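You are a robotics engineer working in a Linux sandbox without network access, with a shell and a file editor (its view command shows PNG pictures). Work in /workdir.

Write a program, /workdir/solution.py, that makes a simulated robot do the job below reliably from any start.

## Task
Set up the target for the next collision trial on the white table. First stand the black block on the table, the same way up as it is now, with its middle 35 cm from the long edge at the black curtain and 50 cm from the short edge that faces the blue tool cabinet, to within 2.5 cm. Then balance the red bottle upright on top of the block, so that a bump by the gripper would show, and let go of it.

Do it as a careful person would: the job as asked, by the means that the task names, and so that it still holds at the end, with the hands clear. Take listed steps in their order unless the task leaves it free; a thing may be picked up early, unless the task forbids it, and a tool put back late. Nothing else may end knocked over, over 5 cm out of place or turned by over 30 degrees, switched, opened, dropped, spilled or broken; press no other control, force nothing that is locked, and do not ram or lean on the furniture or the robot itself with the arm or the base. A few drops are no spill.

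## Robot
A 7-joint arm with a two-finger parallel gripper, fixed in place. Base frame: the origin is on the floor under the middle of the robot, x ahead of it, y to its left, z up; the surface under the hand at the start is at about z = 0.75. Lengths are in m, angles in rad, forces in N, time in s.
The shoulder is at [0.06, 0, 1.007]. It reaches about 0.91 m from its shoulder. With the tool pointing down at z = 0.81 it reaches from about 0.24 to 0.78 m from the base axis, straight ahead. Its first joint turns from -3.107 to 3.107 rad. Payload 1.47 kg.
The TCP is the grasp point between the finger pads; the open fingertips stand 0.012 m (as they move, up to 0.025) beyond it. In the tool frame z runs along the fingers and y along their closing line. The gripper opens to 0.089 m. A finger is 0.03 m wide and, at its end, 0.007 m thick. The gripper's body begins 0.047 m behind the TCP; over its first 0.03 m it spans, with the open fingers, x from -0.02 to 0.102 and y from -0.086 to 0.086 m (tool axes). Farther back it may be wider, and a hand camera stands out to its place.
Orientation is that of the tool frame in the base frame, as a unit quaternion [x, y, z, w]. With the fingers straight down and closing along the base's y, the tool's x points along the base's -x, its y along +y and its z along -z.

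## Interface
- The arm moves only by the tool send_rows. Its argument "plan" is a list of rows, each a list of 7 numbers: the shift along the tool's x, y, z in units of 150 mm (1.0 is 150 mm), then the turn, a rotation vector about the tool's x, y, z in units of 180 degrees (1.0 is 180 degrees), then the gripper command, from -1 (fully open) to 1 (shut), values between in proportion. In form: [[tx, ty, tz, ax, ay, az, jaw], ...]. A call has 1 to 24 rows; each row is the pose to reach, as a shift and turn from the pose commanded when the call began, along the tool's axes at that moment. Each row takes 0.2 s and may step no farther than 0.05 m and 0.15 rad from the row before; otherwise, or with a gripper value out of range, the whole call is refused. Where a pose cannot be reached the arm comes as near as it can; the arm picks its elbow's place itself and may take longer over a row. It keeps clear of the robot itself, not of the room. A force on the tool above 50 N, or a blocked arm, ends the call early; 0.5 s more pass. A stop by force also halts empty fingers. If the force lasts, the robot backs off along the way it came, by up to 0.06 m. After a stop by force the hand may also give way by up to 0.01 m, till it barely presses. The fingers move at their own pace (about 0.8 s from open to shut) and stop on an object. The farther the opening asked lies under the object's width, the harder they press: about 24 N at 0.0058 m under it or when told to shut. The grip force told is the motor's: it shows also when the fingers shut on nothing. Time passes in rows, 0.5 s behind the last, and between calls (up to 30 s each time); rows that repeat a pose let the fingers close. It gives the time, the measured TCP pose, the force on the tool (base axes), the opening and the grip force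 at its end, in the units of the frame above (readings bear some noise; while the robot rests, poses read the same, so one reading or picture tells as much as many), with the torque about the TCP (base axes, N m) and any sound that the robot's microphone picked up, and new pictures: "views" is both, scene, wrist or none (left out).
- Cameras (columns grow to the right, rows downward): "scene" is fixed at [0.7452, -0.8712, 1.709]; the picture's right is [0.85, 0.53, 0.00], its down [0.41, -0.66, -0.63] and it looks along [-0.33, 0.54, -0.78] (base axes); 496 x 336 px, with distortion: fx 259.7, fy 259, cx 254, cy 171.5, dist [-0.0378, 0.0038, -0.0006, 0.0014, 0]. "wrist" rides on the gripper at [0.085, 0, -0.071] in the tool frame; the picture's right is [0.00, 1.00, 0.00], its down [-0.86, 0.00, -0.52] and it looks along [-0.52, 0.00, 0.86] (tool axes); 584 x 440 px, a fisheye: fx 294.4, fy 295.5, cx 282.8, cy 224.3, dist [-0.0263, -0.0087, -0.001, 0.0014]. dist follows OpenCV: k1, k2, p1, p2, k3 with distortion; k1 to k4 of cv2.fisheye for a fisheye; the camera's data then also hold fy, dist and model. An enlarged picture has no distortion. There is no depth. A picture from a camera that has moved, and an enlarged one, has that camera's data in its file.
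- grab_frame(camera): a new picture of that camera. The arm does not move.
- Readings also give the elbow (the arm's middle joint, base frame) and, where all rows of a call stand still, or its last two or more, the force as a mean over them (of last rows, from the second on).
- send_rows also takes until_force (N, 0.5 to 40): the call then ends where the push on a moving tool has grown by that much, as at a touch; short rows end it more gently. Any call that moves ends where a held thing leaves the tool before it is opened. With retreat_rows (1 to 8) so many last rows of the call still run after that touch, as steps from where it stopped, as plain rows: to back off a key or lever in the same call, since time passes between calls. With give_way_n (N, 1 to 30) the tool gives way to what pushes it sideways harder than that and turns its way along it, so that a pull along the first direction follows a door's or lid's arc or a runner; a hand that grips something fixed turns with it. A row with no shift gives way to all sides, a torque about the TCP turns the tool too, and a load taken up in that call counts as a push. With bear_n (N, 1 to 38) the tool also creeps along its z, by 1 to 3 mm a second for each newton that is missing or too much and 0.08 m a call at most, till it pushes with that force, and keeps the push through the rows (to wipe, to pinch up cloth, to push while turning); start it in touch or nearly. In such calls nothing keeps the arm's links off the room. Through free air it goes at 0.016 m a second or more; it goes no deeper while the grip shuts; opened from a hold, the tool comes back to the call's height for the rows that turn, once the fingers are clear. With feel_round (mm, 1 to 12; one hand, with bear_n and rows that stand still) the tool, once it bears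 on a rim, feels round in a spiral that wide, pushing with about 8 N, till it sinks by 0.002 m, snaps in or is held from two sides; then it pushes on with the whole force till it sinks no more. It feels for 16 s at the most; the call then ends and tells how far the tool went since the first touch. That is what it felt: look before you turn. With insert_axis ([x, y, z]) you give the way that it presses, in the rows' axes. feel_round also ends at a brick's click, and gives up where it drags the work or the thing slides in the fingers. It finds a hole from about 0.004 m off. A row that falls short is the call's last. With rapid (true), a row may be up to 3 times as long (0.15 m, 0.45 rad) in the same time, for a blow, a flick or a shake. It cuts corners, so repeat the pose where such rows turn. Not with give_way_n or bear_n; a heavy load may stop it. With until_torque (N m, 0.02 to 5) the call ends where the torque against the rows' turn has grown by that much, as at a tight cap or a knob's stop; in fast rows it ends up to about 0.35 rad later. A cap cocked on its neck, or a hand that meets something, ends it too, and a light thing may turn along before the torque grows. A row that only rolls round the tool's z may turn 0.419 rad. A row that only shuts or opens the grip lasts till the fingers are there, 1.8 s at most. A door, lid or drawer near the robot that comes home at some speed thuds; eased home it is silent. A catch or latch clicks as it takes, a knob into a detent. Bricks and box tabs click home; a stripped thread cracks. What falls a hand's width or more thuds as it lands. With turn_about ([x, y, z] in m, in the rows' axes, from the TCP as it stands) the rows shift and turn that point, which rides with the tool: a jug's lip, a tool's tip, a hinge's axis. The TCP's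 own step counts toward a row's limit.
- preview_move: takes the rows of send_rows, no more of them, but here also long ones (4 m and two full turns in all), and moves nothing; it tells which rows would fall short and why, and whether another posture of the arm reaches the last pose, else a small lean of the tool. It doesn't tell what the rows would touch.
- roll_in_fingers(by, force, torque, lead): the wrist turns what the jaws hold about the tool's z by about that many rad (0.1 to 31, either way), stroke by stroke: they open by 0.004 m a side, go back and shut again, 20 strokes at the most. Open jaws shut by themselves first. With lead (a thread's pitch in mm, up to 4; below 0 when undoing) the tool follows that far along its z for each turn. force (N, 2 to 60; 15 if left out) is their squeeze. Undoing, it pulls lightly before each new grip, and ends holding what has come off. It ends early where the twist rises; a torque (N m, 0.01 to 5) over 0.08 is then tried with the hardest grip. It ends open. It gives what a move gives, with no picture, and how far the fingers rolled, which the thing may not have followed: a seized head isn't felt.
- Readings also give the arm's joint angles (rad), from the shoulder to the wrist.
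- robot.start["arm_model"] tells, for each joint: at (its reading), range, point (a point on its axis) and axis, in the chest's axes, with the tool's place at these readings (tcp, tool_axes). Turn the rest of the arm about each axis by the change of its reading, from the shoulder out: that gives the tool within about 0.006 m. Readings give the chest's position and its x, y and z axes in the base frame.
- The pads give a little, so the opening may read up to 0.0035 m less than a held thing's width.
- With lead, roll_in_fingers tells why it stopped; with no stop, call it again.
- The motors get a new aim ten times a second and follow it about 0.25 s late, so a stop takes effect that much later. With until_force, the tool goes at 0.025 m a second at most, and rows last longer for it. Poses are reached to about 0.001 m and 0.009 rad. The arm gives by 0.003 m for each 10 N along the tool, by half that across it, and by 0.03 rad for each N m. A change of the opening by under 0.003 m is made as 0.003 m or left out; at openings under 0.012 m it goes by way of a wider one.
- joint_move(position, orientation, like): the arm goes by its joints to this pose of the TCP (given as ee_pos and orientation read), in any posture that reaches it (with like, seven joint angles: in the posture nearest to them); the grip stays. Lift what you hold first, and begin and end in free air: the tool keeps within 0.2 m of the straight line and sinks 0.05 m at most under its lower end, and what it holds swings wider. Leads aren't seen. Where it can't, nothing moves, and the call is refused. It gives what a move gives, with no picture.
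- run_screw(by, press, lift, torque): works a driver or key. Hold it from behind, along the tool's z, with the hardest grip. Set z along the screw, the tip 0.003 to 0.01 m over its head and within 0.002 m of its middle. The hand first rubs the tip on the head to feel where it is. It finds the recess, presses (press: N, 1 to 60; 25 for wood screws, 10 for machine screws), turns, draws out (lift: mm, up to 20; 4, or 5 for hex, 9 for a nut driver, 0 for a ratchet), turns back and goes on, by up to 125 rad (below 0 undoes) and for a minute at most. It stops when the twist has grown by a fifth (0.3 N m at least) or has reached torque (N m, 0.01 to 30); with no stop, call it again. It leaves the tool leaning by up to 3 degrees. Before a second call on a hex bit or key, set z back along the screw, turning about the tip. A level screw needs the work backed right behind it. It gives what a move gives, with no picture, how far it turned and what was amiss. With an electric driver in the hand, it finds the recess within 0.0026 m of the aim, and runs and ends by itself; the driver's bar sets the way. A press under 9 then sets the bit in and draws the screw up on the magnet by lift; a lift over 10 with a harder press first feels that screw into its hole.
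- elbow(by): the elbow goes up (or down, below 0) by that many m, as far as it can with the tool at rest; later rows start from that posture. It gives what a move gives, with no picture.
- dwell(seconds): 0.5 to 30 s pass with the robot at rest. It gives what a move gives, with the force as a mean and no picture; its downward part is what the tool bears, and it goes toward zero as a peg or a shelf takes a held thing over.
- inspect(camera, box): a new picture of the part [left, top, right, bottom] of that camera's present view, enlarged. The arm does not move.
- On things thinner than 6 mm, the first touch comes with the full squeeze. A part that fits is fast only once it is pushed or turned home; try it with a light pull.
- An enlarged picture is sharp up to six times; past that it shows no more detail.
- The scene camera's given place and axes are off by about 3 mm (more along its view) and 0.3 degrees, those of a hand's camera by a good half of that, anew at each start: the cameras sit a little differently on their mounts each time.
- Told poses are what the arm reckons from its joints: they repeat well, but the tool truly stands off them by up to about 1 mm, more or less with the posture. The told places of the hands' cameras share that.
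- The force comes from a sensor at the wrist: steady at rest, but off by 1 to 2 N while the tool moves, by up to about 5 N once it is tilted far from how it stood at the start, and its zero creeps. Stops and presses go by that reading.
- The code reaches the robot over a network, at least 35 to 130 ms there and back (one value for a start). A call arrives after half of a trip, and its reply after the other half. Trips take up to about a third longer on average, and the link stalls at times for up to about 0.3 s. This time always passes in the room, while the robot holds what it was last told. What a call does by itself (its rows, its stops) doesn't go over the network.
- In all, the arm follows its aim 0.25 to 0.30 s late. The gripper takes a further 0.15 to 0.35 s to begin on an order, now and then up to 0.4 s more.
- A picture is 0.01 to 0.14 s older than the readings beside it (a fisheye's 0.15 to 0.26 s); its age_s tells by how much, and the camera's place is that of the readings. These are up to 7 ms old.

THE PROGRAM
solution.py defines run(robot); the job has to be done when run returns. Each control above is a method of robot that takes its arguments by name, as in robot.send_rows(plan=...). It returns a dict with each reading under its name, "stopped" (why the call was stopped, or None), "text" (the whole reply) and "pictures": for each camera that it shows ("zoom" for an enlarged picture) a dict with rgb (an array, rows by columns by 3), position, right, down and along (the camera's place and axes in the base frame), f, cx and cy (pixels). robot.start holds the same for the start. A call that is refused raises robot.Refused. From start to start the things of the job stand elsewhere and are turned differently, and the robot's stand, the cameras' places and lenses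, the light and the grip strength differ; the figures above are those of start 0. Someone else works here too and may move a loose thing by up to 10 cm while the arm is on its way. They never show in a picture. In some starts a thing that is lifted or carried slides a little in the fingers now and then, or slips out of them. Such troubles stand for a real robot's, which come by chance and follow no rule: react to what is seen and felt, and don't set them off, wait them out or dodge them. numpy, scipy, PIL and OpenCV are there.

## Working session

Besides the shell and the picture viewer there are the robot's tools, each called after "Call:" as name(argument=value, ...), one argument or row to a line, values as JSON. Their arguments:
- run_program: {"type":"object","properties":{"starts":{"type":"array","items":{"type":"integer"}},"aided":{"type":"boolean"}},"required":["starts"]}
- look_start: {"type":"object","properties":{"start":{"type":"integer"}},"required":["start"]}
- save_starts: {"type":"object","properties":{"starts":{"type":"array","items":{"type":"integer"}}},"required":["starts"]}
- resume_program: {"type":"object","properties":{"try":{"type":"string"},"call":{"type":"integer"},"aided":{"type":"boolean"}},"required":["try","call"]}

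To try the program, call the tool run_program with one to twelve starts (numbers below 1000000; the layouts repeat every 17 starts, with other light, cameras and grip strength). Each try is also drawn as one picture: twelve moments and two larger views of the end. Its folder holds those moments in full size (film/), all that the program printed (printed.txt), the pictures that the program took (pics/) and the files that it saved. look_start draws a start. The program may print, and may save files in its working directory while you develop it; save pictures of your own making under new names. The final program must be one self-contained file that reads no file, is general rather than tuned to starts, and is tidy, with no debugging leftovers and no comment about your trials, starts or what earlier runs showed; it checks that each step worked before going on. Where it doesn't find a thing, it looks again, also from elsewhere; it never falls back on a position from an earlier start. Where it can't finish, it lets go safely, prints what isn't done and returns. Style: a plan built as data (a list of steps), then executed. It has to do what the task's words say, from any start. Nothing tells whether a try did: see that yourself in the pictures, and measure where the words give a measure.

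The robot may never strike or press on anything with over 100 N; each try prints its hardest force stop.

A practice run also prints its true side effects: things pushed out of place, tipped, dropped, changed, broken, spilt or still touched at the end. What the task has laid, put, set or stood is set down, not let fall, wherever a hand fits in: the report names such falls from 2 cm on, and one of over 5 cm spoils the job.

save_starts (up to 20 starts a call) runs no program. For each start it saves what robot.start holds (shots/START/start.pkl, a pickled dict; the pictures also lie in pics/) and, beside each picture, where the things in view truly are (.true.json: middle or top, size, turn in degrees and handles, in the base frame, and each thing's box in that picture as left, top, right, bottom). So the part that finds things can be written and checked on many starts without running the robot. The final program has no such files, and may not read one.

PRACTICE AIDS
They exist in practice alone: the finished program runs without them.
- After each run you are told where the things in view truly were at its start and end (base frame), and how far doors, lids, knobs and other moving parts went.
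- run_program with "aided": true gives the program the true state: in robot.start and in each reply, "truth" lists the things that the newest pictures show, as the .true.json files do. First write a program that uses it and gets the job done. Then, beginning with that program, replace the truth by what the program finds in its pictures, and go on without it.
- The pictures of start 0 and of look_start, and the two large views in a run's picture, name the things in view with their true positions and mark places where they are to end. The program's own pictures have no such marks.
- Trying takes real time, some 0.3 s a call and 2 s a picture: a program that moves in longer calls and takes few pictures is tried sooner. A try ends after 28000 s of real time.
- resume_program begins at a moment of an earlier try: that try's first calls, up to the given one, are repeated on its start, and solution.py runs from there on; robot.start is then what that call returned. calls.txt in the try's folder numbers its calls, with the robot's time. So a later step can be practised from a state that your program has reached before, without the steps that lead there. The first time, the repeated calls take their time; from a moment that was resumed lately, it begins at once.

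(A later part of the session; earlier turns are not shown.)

```bash
cd /workdir && cat src/g_job.py
```

```text
# ---------------------------------------------------------------------------- grasps

@dataclass(frozen=True)
class Grasp:
    """The tool's pose on a thing, the thing's width there and the opening to come in with."""
    tool: Frame
    width: float
    opening: float


def block_grasps(block):
    """Grasps from above across the standing block's narrow side, with their costs."""
    top = block.origin[2] + BLOCK_SIZE[2] / 2
    for flip, pitch, roll, along, depth, play in itertools.product(
            (0, np.pi), (0, 0.25, -0.25, 0.45, -0.45, 0.6, -0.6, 0.75, -0.75), (0, 0.12, -0.12, 0.24, -0.24),
            (0, 0.015, -0.015), (0.034, 0.025, 0.016, 0.009), (0.03, 0.018)):
        heading = heading_of(block.axes[:, 0]) + flip
        tool = tool_frame(at_height(block.origin + along * level(heading), top - depth), heading, roll, pitch)
        cost = 0.6 * abs(pitch) + 3 * abs(roll) + 8 * abs(along) + 10 * (0.034 - depth) + 5 * (0.03 - play)
        yield cost, Grasp(tool, BLOCK_SIZE[1], BLOCK_SIZE[1] + play)


def cap_grasps(bottle, preferred):
    """Grasps from above on the standing bottle's cap, with their costs."""
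    cap = bottle.place(UP * (BOTTLE_HEIGHT - 0.014))
    for change, pitch in itertools.product(np.arange(-6, 6) * np.pi / 6, (0, 0.2, 0.4, 0.6, -0.3)):
        yield 0.1 * abs(change) + abs(pitch), Grasp(tool_frame(cap, preferred + change, 0, pitch), CAP_WIDTH, 0.075)


def lying_cap_grasps(bottle):
    """Grasps on the lying bottle's cap that lean far out past it, so that the hand stays high once it is upright."""
    cap, toward_base = bottle.place(UP * (BOTTLE_HEIGHT - 0.012)), heading_of(-bottle.axes[:, 2])
    for lean, opening in itertools.product((0.6, 0.8, 1.0), (0.07, 0.055)):
        yield abs(lean - 0.8) + 10 * (0.07 - opening), Grasp(tool_frame(cap, toward_base, 0, lean), CAP_WIDTH, opening)


def lying_body_grasps(bottle):
    """Grasps from above on the lying bottle's body, a last resort where its cap cannot be reached."""
    for station, flip, pitch in itertools.product((0.139, 0.09, 0.03), (0, np.pi), (0, 0.3, 0.6)):
        tool = tool_frame(bottle.place(UP * station), heading_of(bottle.axes[:, 2]) + flip, 0, pitch)
        width = 2 * np.interp(station, *BOTTLE_OUTLINE.T)
        yield 3 + 10 * abs(station - 0.12) + pitch, Grasp(tool, width, FULL_OPENING)


# ---------------------------------------------------------------------------- the job

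class Job:
    """What is known of the table and the things on it, and the actions that the plan is made of."""

    def __init__(self, robot):
        self.arm = Arm(robot)
        self.table = None
        self.mark = None
        self.things = {}
        self.obstacle_views = []
        self.held = None
        self.held_width = None
        self.grip = None
        self.first_grip = None

    # Looking.

    def lookouts(self, table):
        """Poses from which the hand's camera sees the table's middle, its ends and the room beyond them."""
        inward = table.yaw + np.pi / 2 * (int(table.beyond(SHOULDER).argmax()) + 2)
        for swing, roll, reach in ((0.7, 0.45, 0.42), (0, 0, 0.42), (-0.7, -0.45, 0.42),
                                   (-0.7, 0, 0.52), (0, 0, 0.52), (0.7, 0, 0.52)):
            position = at_height(SHOULDER + reach * level(inward + swing), TRAVEL_Z + 0.02)
            yield within_reach(tool_frame(position, inward, roll, 0.15 if reach < 0.5 else 0.5))

    def survey(self):
        """Measure the table's edges, work out the mark and find the things."""
        views = [self.arm.scene_view(), self.arm.wrist_view()]
        problem = None
        for number, pose in enumerate(self.lookouts(fit_table(views)), 1):
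            self.travel(pose)
            views.append(self.arm.wrist_view())
            if number < 3:
                continue
            try:
                self.measure_mark(views)
                break
            except Trouble as trouble:
                problem = trouble
        else:
            raise problem
        for name in SHAPES:
            sightings = (search(name, group, self.table) for group in [views[2:]] + [[view] for view in views])
            sighting = next((sighting for sighting in sightings if convincing(name, sighting)), None)
            if sighting:
                self.things[name] = sighting.frame
        self.obstacle_views = views[2:5]
        for name in ("block", "bottle"):
            if name not in self.things:
                self.hunt(name)

    def measure_mark(self, views):
        table = fit_table(views)
        curtain, cabinet = name_edges(views, table)
        if min(table.support[[curtain, cabinet]]) < 0.1:
            raise Trouble("too little is seen of the two edges to measure from")
        self.table = table
        self.mark = (table.normal(curtain) * (table.offsets[curtain] - FROM_CURTAIN_EDGE)
                     + table.normal(cabinet) * (table.offsets[cabinet] - FROM_CABINET_EDGE) + UP * TABLE_Z)

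    def sight(self, name, view):
        """Find a resting thing in this view, first where it was and then anywhere; None if it is not seen."""
        near = refit(name, [view], self.table, self.things[name]) if name in self.things else None
        if convincing(name, near) and near.match > 0.93:
            return near
        sightings = [sighting for sighting in (near, search(name, [view], self.table)) if convincing(name, sighting)]
        return max(sightings, key=lambda sighting: sighting.merit, default=None)

    def look(self, target=None):
        """Take a picture from the hand and bring the things in it up to date; tell whether the target is in it."""
        view = self.arm.wrist_view()
        self.follow_obstacle(view)
        found = False
        for name in ("block", "bottle"):
            if name == self.held:
                self.check_grip(view)
                continue
            sighting = self.sight(name, view)
            if sighting and (name == target or sighting.seen > 0.55 and sighting.match > 0.9
                             and (name not in self.things
                                  or flat_distance(sighting.frame.origin, self.things[name].origin) > 0.02)):
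                self.things[name] = sighting.frame
                found |= name == target
        return found

    def follow_obstacle(self, view):
        """Sharpen the obstacle's place with this view, or find it anew if it is no longer there."""
        if "obstacle" in self.things:
            frame = self.things["obstacle"]
            there = judge("obstacle", patches_round("obstacle", [view], self.table, frame), frame)
            if there.match > 0.68 and there.seen > 0.3:
                self.obstacle_views = self.obstacle_views[-3:] + [view]
                self.things["obstacle"] = refit("obstacle", self.obstacle_views, self.table, frame).frame
                return
        elsewhere = search("obstacle", [view], self.table)
        if convincing("obstacle", elsewhere) and elsewhere.seen > 0.55:
            self.things["obstacle"], self.obstacle_views = elsewhere.frame, [view]

    def hunt(self, name):
        """Look for a thing from high up, all over the table."""
        self.rise()
        if self.look(name):
            return
        for pose in self.lookouts(self.table):
            self.travel(pose)
            if self.look(name):
                return
        sighting = self.sight(name, self.arm.scene_view())
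        if sighting is None:
            raise Trouble(f"the {name} is not to be seen on the table")
        self.things[name] = sighting.frame

    def is_holding(self):
        return self.held is not None and abs(self.arm.opening - self.held_width) < 0.008

    def check_grip(self, view=None):
        """Make sure that the load is still held and, given a picture, measure how it sits."""
        name = self.held
        if not self.is_holding():
            raise Slipped(f"the {name} is not held: the fingers are {self.arm.opening * 1000:.0f} mm apart")
        if view is not None:
            sighting = refit_held(name, view, self.table, view.tool @ self.grip)
            if sighting.match < 0.8 or sighting.seen < 0.15:
                raise Trouble(f"the picture does not show the {name} as it should sit in the fingers")
            self.grip = view.tool.inverse() @ sighting.frame

    # Moving with an empty hand.

    def others(self, name):
        return {other: frame for other, frame in self.things.items() if other != name}

    def rise(self):
        tool = self.arm.tool
        if tool.origin[2] < TRAVEL_Z - 0.02:
            clear = tool.shifted(UP * 0.05) if tool.axes[2, 2] < -0.98 else backed_off(tool, 0.05)
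            self.arm.move(within_reach(clear), within_reach(Frame(at_height(clear.origin, TRAVEL_Z), tool.axes)))

    def travel(self, pose):
        """Take the empty hand to a pose: straight if that is short and clear, else over the top of everything."""
        distance, angle = span(self.arm.tool, pose)
        if distance < 0.15 and angle < 0.6 and all(clearance(tool, self.arm.opening, self.things) > 0.02
                                                   for tool in sampled([self.arm.tool, pose])):
            self.arm.move(pose)
            return
        self.rise()
        if pose.origin[2] >= TRAVEL_Z:
            self.arm.swing_to(pose)
        else:
            self.arm.swing_to(within_reach(Frame(at_height(pose.origin, TRAVEL_Z), pose.axes)))
            self.arm.move(pose)

    # Picking up.

    def bottle_heading(self):
        """The heading that makes the fingers close across the block's narrow side, with the camera outward."""
        block = self.things["block"]
        outward = azimuth(block.origin)
        return outward + wrap(heading_of(block.axes[:, 0]) - outward, np.pi)

    def best_grasp(self, name, thing, options):
        """The grasp that best combines its own cost with reach and room for the hand, or None."""
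        others = self.others(name)

        def trouble_with(grasp):
            cost = strain(grasp.tool) + strain(grasp.tool.shifted(UP * CARRY_CLEARANCE))
            if (np.isinf(cost) or above_table(grasp.tool, grasp.opening) < 0.005
                    or clearance(grasp.tool, grasp.opening, {name: thing}) < 0.004):
                return np.inf
            gap = min(clearance(backed_off(grasp.tool, back), grasp.opening, others) for back in (0, 0.03, 0.08))
            return np.inf if gap < 0.002 else cost + 1.5 * crowding(gap, 0.025)

        return cheapest(options, trouble_with)

    def choose_grasp(self, name):
        thing = self.things[name]
        if thing.upright:
            options = block_grasps(thing) if name == "block" else cap_grasps(thing, self.bottle_heading())
        elif name == "bottle":
            options = [*lying_cap_grasps(thing), *lying_body_grasps(thing)]
        else:
            raise Trouble("the block lies on its side")
        grasp = self.best_grasp(name, thing, options)
        if grasp is None:
            raise Trouble(f"no grasp on the {name} is both in reach and clear of the other things")
        return grasp

    def still_at(self, name, expected, slack):
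        now = self.things[name]
        return flat_distance(now.origin, expected.origin) < slack and now.upright == expected.upright

    def approach(self, name):
        """Bring the hand above a thing, following it till the picture from there shows it where it was expected."""
        for _ in range(5):
            expected = self.things[name]
            self.travel(within_reach(backed_off(self.choose_grasp(name).tool, 0.16 if name == "block" else 0.11)))
            if not self.look(name):
                self.hunt(name)
            elif self.still_at(name, expected, 0.025):
                return
        raise Trouble(f"the {name} was not found twice in the same place")

    def grasp(self, name):
        """Come down on a thing from just above it, looking again at each stage, then grip and lift it."""
        grasp = self.choose_grasp(name)
        expected = self.things[name]
        self.arm.open_to(grasp.opening)
        self.arm.move(within_reach(backed_off(grasp.tool, 0.07)))
        if not self.look(name) or not self.still_at(name, expected, 0.012):
            raise Trouble(f"the {name} is not where it was a moment ago")
        thing = self.things[name]
        target = thing @ expected.inverse() @ grasp.tool
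        self.arm.move(backed_off(target, 0.055))
        if self.arm.feel_toward(target, force=6) and not self.arm.is_at(target):
            raise Trouble(f"the hand met something on its way down to the {name}")
        around = refit(name, [self.arm.wrist_view()], self.table, thing)
        if around.match < 0.75 or flat_distance(middle_of(name, around.frame), middle_of(name, thing)) > 0.012:
            raise Trouble(f"the {name} is not between the fingers")

        self.arm.open_to(0.0)
        self.held, self.held_width = name, grasp.width
        self.grip = self.first_grip = self.arm.tool.inverse() @ self.things.pop(name)
        self.check_grip()
        self.arm.move(self.arm.tool.shifted(UP * CARRY_CLEARANCE), speed=0.07)
        self.check_load()

    # Carrying and setting down.

    @property
    def load(self):
        return self.grip.place(SHAPES[self.held].skin)

    def check_load(self):
        """Look at the load and the way ahead; a load that has slid far has to be gripped anew."""
        self.check_grip()
        self.look()
        slide = np.linalg.norm(self.grip.inverse().origin - self.first_grip.inverse().origin)
        if slide > MAX_SLIDE:
            raise Slipped(f"the {self.held} has slid {slide * 1000:.0f} mm in the fingers")

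    def tool_for(self, base, heading):
        """The tool pose, at about this heading, that has the load upright with its underside's middle at base."""
        axis = self.arm.tool.axes @ self.grip.axes[:, 2]
        swing = np.cross(axis, UP)
        axes = turn(unit(swing + 1e-12), np.arctan2(np.linalg.norm(swing), axis[2])) @ self.arm.tool.axes
        axes = turn(UP, heading - pose_numbers(Frame(base, axes))[3]) @ axes
        return Frame(base - axes @ underside_of(self.held, self.grip), axes)

    def trouble_holding(self, tools, things):
        """A cost for passing through these poses with the load, or letting go of it there."""
        opening = min(self.held_width + 0.03, FULL_OPENING)
        gap = min(min(clearance(tool, opening, things, self.load), above_table(tool, opening)) for tool in tools)
        return np.inf if gap < 0.008 else max(map(strain, tools)) + 2 * crowding(gap)

    def choose_heading(self, base, preferred):
        """A heading with which the load can be lowered upright onto this place."""
        def trouble_with(heading):
            tools = [self.tool_for(base + UP * height, heading) for height in (0, CARRY_CLEARANCE)]
            return self.trouble_holding(tools, self.others("block"))

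        heading = cheapest([(0.1 * abs(change), preferred + change) for change in np.arange(-12, 12) * np.pi / 12],
                           trouble_with)
        if heading is None:
            raise Trouble(f"there is no room or no reach to set the {self.held} down in its place")
        return heading

    def carry(self, base, heading):
        """Carry the load to above a place on the table in short stretches, checking it after each."""
        for _ in range(25):
            goal = self.tool_for(base + UP * CARRY_CLEARANCE, heading)
            if self.arm.is_at(goal):
                return
            route = plan_carry(self.arm.tool, goal, self.held_width, self.load, self.things, self.table)
            if route is None:
                raise Trouble(f"there is no clear way to carry the {self.held}")
            distance, angle = span(self.arm.tool, route[0])
            stretch = between(self.arm.tool, route[0], [1 / np.ceil(max(distance / 0.17, angle / 1.0))])[0]
            self.arm.move(stretch, speed=0.12)
            self.check_load()
        raise Trouble(f"the way for the {self.held} did not come to an end")

    def set_down(self, base, heading):
        """Bring the load upright to just over a place, lower it and let go."""
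        over = self.tool_for(base + UP * 0.008, heading)
        if self.arm.feel_toward(over, force=3.5) and self.arm.tool.origin[2] > over.origin[2] + 0.014:
            raise Slipped(f"the {self.held} touched something well before the hand was down")
        self.check_grip()
        self.lower_to(base[2])
        self.let_go(base[2])

    def lower_to(self, surface):
        """Sink straight down till the load is felt to rest at about this height."""
        resting = self.arm.tool.shifted(UP * (surface - self.arm.tool.place(self.load)[:, 2].min()))
        for _ in range(3):
            touched = self.arm.feel_toward(resting.shifted(-UP * 0.022), force=3, step=0.002)
            self.check_grip()
            if not touched:
                self.arm.move(resting.shifted(UP * 0.02), speed=0.05)
                raise Trouble(f"nothing was felt under the {self.held}")
            if self.arm.tool.origin[2] < resting.origin[2] + 0.005 or self.arm.force[2] > 3:
                return

    def let_go(self, surface):
        """Loosen the fingers so that the load settles between them, then open and draw back."""
        self.note_released(surface)
        self.arm.open_to(self.held_width + 0.006)
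        self.arm.wait(0.5)
        self.arm.open_to(self.held_width + 0.03)
        self.arm.move(within_reach(backed_off(self.arm.tool, 0.07)), speed=0.08)

    def note_released(self, surface):
        """Expect the load to rest right under where it hung."""
        name, frame = self.held, self.arm.tool @ self.grip
        self.held = None
        if frame.upright or name == "block":
            base = at_height(underside_of(name, frame), surface)
            self.things[name] = standing_at(name, base, heading_of(frame.axes[:, 0]))
        else:
            middle = at_height(middle_of(name, frame), 0)
            self.things[name] = Frame(middle, turn(UP, heading_of(frame.axes[:, 2]))) @ stances(name)[1]

    def stand_up(self):
        """Swing the lying bottle upright, keeping its base low, and stand it on the table."""
        start = self.arm.tool

        def path_to(base, heading, *fineness):
            tools = sampled([start, self.tool_for(base, heading)], *fineness)
            return [tool.shifted(UP * (TABLE_Z + CARRY_CLEARANCE - tool.place(self.load)[:, 2].min())) for tool in tools]

        spots = [at_height(start.origin + (dx, dy, 0), TABLE_Z)
                 for dx, dy in itertools.product(np.arange(-0.2, 0.21, 0.1), repeat=2)]
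        options = [(flat_distance(start.origin, spot) + 0.2 * abs(change) + crowding(self.table.margin(spot), 0.2),
                    (spot, self.arm.heading + change))
                   for spot in spots if self.table.margin(spot) > 0.08 and flat_distance(spot, SHOULDER) < 0.66
                   for change in np.arange(-4, 5) * np.pi / 6]
        choice = cheapest(options, lambda option: self.trouble_holding(path_to(*option), self.things))
        if choice is None:
            raise Trouble("there is no room or no reach to stand the bottle up")
        self.arm.follow(path_to(*choice, 0.012, 0.06))
        self.check_grip(self.arm.wrist_view())
        self.set_down(*choice)

    def lay_within_reach(self):
        """Move and turn the lying bottle, held by its body, and lay it down where its cap can be gripped."""
        start = self.arm.tool

        def trouble_with(tool):
            bottle = (tool @ self.grip).shifted(-UP * CARRY_CLEARANCE)
            grasp = self.best_grasp("bottle", bottle, lying_cap_grasps(bottle))
            if grasp is None or self.table.margin(tool.place(self.load)).min() < 0.08:
                return np.inf
            return 5 * strain(grasp.tool) + self.trouble_holding(sampled([start, tool]), self.things)

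        options = [(np.hypot(dx, dy) + 0.1 * abs(change), Frame(start.origin + (dx, dy, 0), turn(UP, change) @ start.axes))
                   for dx, dy in itertools.product(np.arange(-0.2, 0.21, 0.1), repeat=2)
                   for change in np.arange(-4, 5) * np.pi / 6]
        goal = cheapest(options, trouble_with)
        if goal is None:
            raise Trouble("there is no room to lay the bottle within reach")
        self.arm.move(goal, speed=0.1)
        self.lower_to(TABLE_Z)
        self.let_go(TABLE_Z)

    # The steps of the task.

    def block_error(self):
        return flat_distance(self.things["block"].origin, self.mark)

    def block_top(self):
        return self.things["block"].origin + UP * BLOCK_SIZE[2] / 2

    def pick(self, name):
        """Pick a thing up upright. A fallen bottle is stood up first, and laid within reach before that."""
        for _ in range(4):
            self.approach(name)
            upright = self.things[name].upright
            self.grasp(name)
            if upright:
                return
            if self.held_width == CAP_WIDTH:
                self.stand_up()
            else:
                self.lay_within_reach()
        raise Trouble(f"the {name} did not come to stand")

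    def clear_way(self):
        """Stand the bottle beyond the mark if it is in the block's way."""
        block = at_height(self.things["block"].origin, TABLE_Z)
        if SHAPES["bottle"].distance(self.things["bottle"].local(np.linspace(block, self.mark, 20))).min() > 0.11:
            return
        self.pick("bottle")
        onward, heading = heading_of(self.mark - block), self.arm.heading
        spot = self.choose_spot([(0.4 * abs(angle), self.mark + 0.2 * level(onward + angle))
                                 for angle in np.arange(-5, 6) * 0.4], heading)
        self.carry(spot, heading)
        self.set_down(spot, heading)

    def choose_spot(self, options, heading):
        """Of these (cost, place) pairs, a place near by where the load could be stood on the table."""
        def trouble_with(spot):
            tools = [self.tool_for(spot + UP * height, heading) for height in (0, 0.1)]
            return flat_distance(self.arm.tool.origin, spot) + self.trouble_holding(tools, self.things)

        spot = cheapest([option for option in options if self.table.margin(option[1]) > 0.08], trouble_with)
        if spot is None:
            raise Trouble(f"there is no room on the table for the {self.held}")
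        return spot

    def place_block(self):
        heading = self.choose_heading(self.mark, self.arm.heading)
        self.carry(self.mark, heading)
        self.set_down(self.mark, heading)

    def check_block(self):
        self.travel(within_reach(tool_frame(self.things["block"].origin + UP * 0.2, self.bottle_heading())))
        if not self.look("block"):
            self.hunt("block")
        self.insist_on_mark(TOLERANCE / 2)

    def insist_on_mark(self, slack):
        if not self.things["block"].upright:
            raise BlockAmiss("the block lies on its side")
        if self.block_error() > slack:
            raise BlockAmiss(f"the block is {self.block_error() * 1000:.0f} mm from its mark")

    def bring_bottle(self):
        """Carry the bottle to the side of the block and make sure that the block is still on its mark."""
        heading = self.choose_heading(self.block_top(), self.bottle_heading())
        beside = [(cost, at_height(self.block_top() + 0.12 * level(heading + side * angle), TABLE_Z))
                  for cost, angle in ((0.0, np.pi / 2), (0.1, 2.1), (0.1, 1.0)) for side in (1, -1)]
        self.carry(self.choose_spot(beside, heading), heading)
        if not self.look("block"):
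            raise BlockAmiss("the block is no longer seen on its mark")
        self.insist_on_mark(0.7 * TOLERANCE)

    def place_bottle(self):
        heading = self.arm.heading
        over = self.tool_for(self.block_top() + UP * 0.02, heading)
        self.arm.move(Frame(at_height(self.arm.tool.origin, over.origin[2]), over.axes), over, speed=0.1)
        self.check_grip(self.arm.wrist_view())
        self.set_down(self.block_top(), heading)

    def check_target(self):
        """Take the hand well clear, wait, and look whether the bottle stands on the block."""
        self.arm.move(within_reach(self.arm.tool.shifted(UP * 0.05)), speed=0.1)
        self.arm.wait(1.5)
        if not self.look("bottle"):
            self.hunt("bottle")
        bottle = self.things["bottle"]
        offset = flat_distance(bottle.origin, self.block_top())
        if not bottle.upright or offset > 0.02 or bottle.origin[2] < self.block_top()[2] - 0.01:
            raise Trouble("the bottle does not stand on the middle of the block")
        self.insist_on_mark(TOLERANCE)
        print(f"Done: the block stands {self.block_error() * 1000:.0f} mm from its mark, "
              f"the bottle {offset * 1000:.0f} mm from the block's middle.")

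    # After a failed step.

    def put_back(self):
        """Set the load down where it hangs: on the block if it is well over that, else on the table."""
        frame = self.arm.tool @ self.grip
        base = underside_of(self.held, frame)
        surface = TABLE_Z
        if self.held == "bottle" and frame.upright:
            block = self.things["block"]
            if flat_distance(base, block.origin) < 0.015:
                surface = self.block_top()[2]
            elif SHAPES["block"].distance(block.local(at_height(base, block.origin[2]))) < BOTTLE_RADIUS + 0.005:
                away = at_height(block.origin + 0.11 * level(heading_of(base - block.origin)), base[2])
                self.arm.move(self.arm.tool.shifted(away - base), speed=0.05)
            elif frame.tilt > 0.06:
                self.arm.move(self.tool_for(at_height(base, TABLE_Z + 0.008), self.arm.heading), speed=0.05)
        if self.arm.tool.place(self.load)[:, 2].min() > surface + 0.004:
            self.lower_to(surface)
        self.let_go(surface)

    def make_safe(self):
        """Empty the hand without dropping anything and draw it back."""
        self.arm.wait(1.0)
        if self.is_holding():
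            self.put_back()
        else:
            if self.held:
                self.note_released(TABLE_Z)
            if self.arm.tool.origin[2] < TRAVEL_Z - 0.02:
                self.arm.move(within_reach(backed_off(self.arm.tool, 0.07)), speed=0.1)
        self.arm.open_to(FULL_OPENING)


def convincing(name, sighting):
    return sighting is not None and sighting.seen > 0.3 and sighting.match > (0.75 if name == "obstacle" else 0.82)


# ---------------------------------------------------------------------------- the plan

@dataclass(frozen=True)
class Step:
    """A named action with its arguments, and the step to go back to if it fails."""
    name: str
    action: object
    arguments: tuple = ()
    back_to: str = ""


FIRST_BLOCK_STEP = "clear the block's way"
PLAN = [
    Step("survey the table", Job.survey),
    Step(FIRST_BLOCK_STEP, Job.clear_way),
    Step("pick up the block", Job.pick, ("block",)),
    Step("stand the block on its mark", Job.place_block, back_to=FIRST_BLOCK_STEP),
    Step("check the block", Job.check_block),
    Step("pick up the bottle", Job.pick, ("bottle",)),
    Step("bring the bottle to the block", Job.bring_bottle, back_to="pick up the bottle"),
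    Step("balance the bottle on the block", Job.place_bottle, back_to="pick up the bottle"),
    Step("check the target", Job.check_target, back_to="pick up the bottle"),
]
MAX_FAILURES = 5
MAX_SLIPS = 30


def attempt(robot, description, action, *arguments):
    """Do one action; if it fails, say so and return the trouble."""
    try:
        action(*arguments)
    except (Trouble, robot.Refused) as trouble:
        print(f"Could not {description}: {trouble}.")
        return trouble
    return None


def run(robot):
    job = Job(robot)
    names = [step.name for step in PLAN]
    failures = dict.fromkeys(names, 0)
    index = slips = 0
    while index < len(PLAN):
        step = PLAN[index]
        trouble = attempt(robot, step.name, step.action, job, *step.arguments)
        if trouble is None:
            index += 1
            continue
        if isinstance(trouble, Slipped):
            slips += 1
        else:
            failures[step.name] += 1
        safe = any(attempt(robot, "free the hand", job.make_safe) is None for _ in range(3))
        index = names.index(FIRST_BLOCK_STEP if isinstance(trouble, BlockAmiss) else step.back_to or step.name)
        if failures[step.name] >= MAX_FAILURES or slips >= MAX_SLIPS or not safe:
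            print("Not done: " + "; ".join(names[index:]) + ".")
            return
```

```bash
cd /workdir && cat src/e_plan.py src/f_arm.py
```

```text
# ---------------------------------------------------------------------------- reach and clearance

DOWN = np.diag([1.0, -1.0, -1.0])


def azimuth(point):
    return heading_of(point - SHOULDER)


def tool_frame(position, heading, roll=0.0, pitch=0.0):
    """Fingers down, the camera on the heading's side; a positive pitch swings the fingertips that way."""
    lean = Rotation.from_rotvec([roll, -pitch, 0.0]).as_matrix()
    return Frame(np.asarray(position, float), turn(UP, heading) @ lean @ DOWN)


def pose_numbers(tool):
    """Position, heading, roll and pitch; the heading is wound so that the last joint stays in its range."""
    upright = tool.axes @ DOWN
    _, _, z, w = Rotation.from_matrix(upright).as_quat()
    heading = 2 * np.arctan2(z, w)
    lean = Rotation.from_matrix(turn(UP, -heading) @ upright).as_rotvec()
    outward = azimuth(tool.origin)
    return np.array([*tool.origin, outward + wrap(heading - outward), lean[0], -lean[1]])


def between(first, last, shares):
    a, b = pose_numbers(first), pose_numbers(last)
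    return [tool_frame(numbers[:3], *numbers[3:]) for numbers in (a + share * (b - a) for share in shares)]


def span(first, last):
    """The distance and the angle from one tool pose to another."""
    change = pose_numbers(last) - pose_numbers(first)
    return np.linalg.norm(change[:3]), abs(change[3]) + np.linalg.norm(change[4:])


def backed_off(tool, distance):
    return tool.shifted(-distance * tool.axes[:, 2])


def wrist_of(tool):
    """The wrist's centre: behind the tool and a little to the shoulder's side of its axis."""
    axis = tool.axes[:, 2]
    behind = tool.origin - WRIST_BEHIND * axis
    inward = SHOULDER - behind
    return behind + WRIST_ASIDE * unit(inward - (inward @ axis) * axis + 1e-9)


def strain(tool):
    """Zero for an easy pose, growing toward the arm's limits, infinite past them."""
    stretch = np.linalg.norm(wrist_of(tool) - SHOULDER)
    twist = abs(pose_numbers(tool)[3] - azimuth(tool.origin))
    if not 0.24 < stretch < MAX_STRETCH or twist > 2.5 or flat_distance(tool.origin, SHOULDER) < 0.2:
        return np.inf
    return 10 * max(0.0, stretch - MAX_STRETCH + 0.03) + 0.3 * max(0.0, twist - 1.3)


def within_reach(tool):
    """This pose, drawn toward the robot as far as it takes to reach it with ease."""
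    for _ in range(40):
        if np.linalg.norm(wrist_of(tool) - SHOULDER) < MAX_STRETCH - 0.01:
            break
        tool = tool.shifted(-0.01 * level(azimuth(tool.origin)))
    return tool


@lru_cache(maxsize=None)
def hand_skin(opening):
    """Points on the hand, its camera and the wrist, in the tool frame."""
    behind = [((0.0, -0.03, -0.15), (0.105, 0.03, -0.05)), ((-0.04, -0.055, -0.15), (0.04, 0.055, -0.077)),
              ((-0.05, -0.05, -0.29), (0.05, 0.05, -0.15))]
    return np.vstack([box_skin(*box) for box in hand_boxes(opening)] + [box_skin(*box, 0.04) for box in behind])


def clearance(tool, opening, things, load=None):
    """The gap between the resting things and the hand, the forearm and the load (points in the tool frame)."""
    skin = hand_skin(round(opening, 3))
    points = tool.place(skin if load is None else np.vstack([skin, load]))
    wrist = wrist_of(tool)
    forearm = wrist + np.linspace(0, 0.7, 5)[:, None] * ((wrist + SHOULDER) / 2 + 0.07 * UP - wrist)
    gaps = [0.2]
    for name, frame in things.items():
        gaps.append(SHAPES[name].distance(frame.local(points)).min())
        gaps.append(SHAPES[name].distance(frame.local(forearm)).min() - 0.065)
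    return min(gaps)


def above_table(tool, opening):
    return tool.place(hand_skin(round(opening, 3)))[:, 2].min() - TABLE_Z


def crowding(gap, wanted=0.04):
    """A cost that grows as a gap shrinks below the wanted one."""
    return max(0.0, 1 - gap / wanted) ** 2


def sampled(poses, spacing=0.025, turning=0.2):
    """Poses at short intervals along a chain of straight moves, after its first pose."""
    result = []
    for first, last in zip(poses, poses[1:]):
        distance, angle = span(first, last)
        count = int(np.ceil(max(distance / spacing, angle / turning, 1)))
        result += between(first, last, np.arange(1, count + 1) / count)
    return result


def cheapest(options, extra_cost):
    """Of (cost, option) pairs, the option with the least total; the extra cost is reckoned only where needed."""
    best, best_cost = None, np.inf
    for cost, option in sorted(options, key=lambda entry: entry[0]):
        if cost >= best_cost:
            break
        cost += extra_cost(option)
        if cost < best_cost:
            best, best_cost = option, cost
    return best


def plan_carry(start, goal, opening, load, things, table):
    """Waypoints that take a load round the other things, over the table's inner part, or else over them."""
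    least_gap = min(0.015, clearance(start, opening, things, load) - 0.004,
                    clearance(goal, opening, things, load) - 0.004)

    def trouble_on(route):
        cost = 0.0
        for tool in sampled([start] + route):
            gap = clearance(tool, opening, things, load)
            if gap < least_gap or np.isinf(strain(tool)):
                return np.inf
            cost += 0.15 * crowding(gap, 0.06) + 0.05 * crowding(table.margin(tool.origin), 0.2)
        return cost

    routes = [(0.0, [goal])]
    height = max(start.origin[2], goal.origin[2])
    middle = (start.origin + goal.origin) / 2
    direct = flat_distance(start.origin, goal.origin)
    for dx, dy in itertools.product(np.arange(-0.36, 0.37, 0.06), repeat=2):
        via = at_height(middle + (dx, dy, 0), height)
        first, second = flat_distance(start.origin, via), flat_distance(via, goal.origin)
        if table.margin(via) > 0.05 and first + second < direct + 0.4:
            for penalty, share in ((0.01, first / (first + second + 1e-9)), (0.05, 0.0), (0.08, 1.0)):
                if share not in (0.0, 1.0) or span(start, goal)[1] > 0.2:
                    axes = between(start, goal, [share])[0].axes
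                    routes.append((first + second - direct + penalty, [Frame(via, axes), goal]))
    for rise in (0.08, 0.21):
        routes.append((1.0 + 5 * rise, [start.shifted(rise * UP), goal.shifted(rise * UP), goal]))
    return cheapest(routes, trouble_on)


# ---------------------------------------------------------------------------- the arm

class Arm:
    """The robot's controls in terms of tool frames."""

    def __init__(self, robot):
        self.robot = robot
        self.state = robot.start
        self.jaw = -1.0

    @property
    def tool(self):
        return Frame(np.array(self.state["ee_pos"], float), Rotation.from_quat(self.state["orientation"]).as_matrix())

    @property
    def opening(self):
        return float(self.state["width"])

    @property
    def force(self):
        return np.array(self.state["force"], float)

    @property
    def heading(self):
        return pose_numbers(self.tool)[3]

    def is_at(self, pose):
        distance, angle = span(self.tool, pose)
        return distance < 0.012 and angle < 0.08

    def _send(self, poses, **options):
        here = self.tool.inverse()
        rows = []
        for pose in poses:
            step = here @ pose
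            rows.append([*(step.origin / 0.15).tolist(),
                         *(Rotation.from_matrix(step.axes).as_rotvec() / np.pi).tolist(), self.jaw])
        self.state = self.robot.send_rows(plan=rows, **options)
        return not self.state["stopped"] and self.is_at(poses[-1])

    def move(self, *waypoints, speed=0.2):
        """Go through the waypoints on straight lines, easing in and out of each."""
        poses = []
        for first, last in zip((self.tool,) + waypoints, waypoints):
            distance, angle = span(first, last)
            rows = max(distance / (0.2 * speed), angle / min(0.12, 0.7 * speed))
            count = int(np.ceil(rows)) + (2 if rows > 1 else 1)
            steps = np.minimum(1.0, 0.35 * np.minimum(np.arange(1, count + 1), np.arange(count, 0, -1)))
            steps += max(0.0, rows - steps.sum()) / (1 - steps).sum() * (1 - steps)
            poses += between(first, last, np.cumsum(steps) / steps.sum())
        self.follow(poses)

    def follow(self, poses):
        """Go through the poses, one row each."""
        poses = poses + poses[-1:]
        calls = int(np.ceil(len(poses) / 24))
        for indices in np.array_split(np.arange(len(poses)), calls):
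            if not self._send([poses[index] for index in indices]):
                raise Trouble(f"the move ended early ({self.state['stopped'] or 'the pose was not reached'})")

    def feel_toward(self, pose, force, step=0.005):
        """Creep toward a pose; tell whether a touch ended the move."""
        distance, angle = span(self.tool, pose)
        count = int(np.clip(np.ceil(max(distance / step, angle / 0.05)), 1, 24))
        self._send(between(self.tool, pose, np.arange(1, count + 1) / count), until_force=force)
        return bool(self.state["stopped"])

    def swing_to(self, pose):
        """Go through free air, ending with the elbow up and the last joint mid-range."""
        outward = azimuth(wrist_of(pose))
        like = [outward, 0.1, 0.0, 1.5, 0.0, 1.4, outward - float(pose_numbers(pose)[3])]
        try:
            self.state = self.robot.joint_move(position=pose.origin.tolist(), like=like,
                                               orientation=Rotation.from_matrix(pose.axes).as_quat().tolist())
        except self.robot.Refused:
            pass
        self.move(pose)

    def open_to(self, opening):
        self.jaw = float(np.clip(1 - 2 * opening / FULL_OPENING, -1, 1))
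        self.state = self.robot.send_rows(plan=[[0, 0, 0, 0, 0, 0, self.jaw]])

    def wait(self, seconds):
        self.state = self.robot.dwell(seconds=seconds)

    def wrist_view(self):
        return View(self.robot.grab_frame(camera="wrist")["pictures"]["wrist"], self.tool, self.opening)

    def scene_view(self):
        return View(self.robot.grab_frame(camera="scene")["pictures"]["scene"])
```

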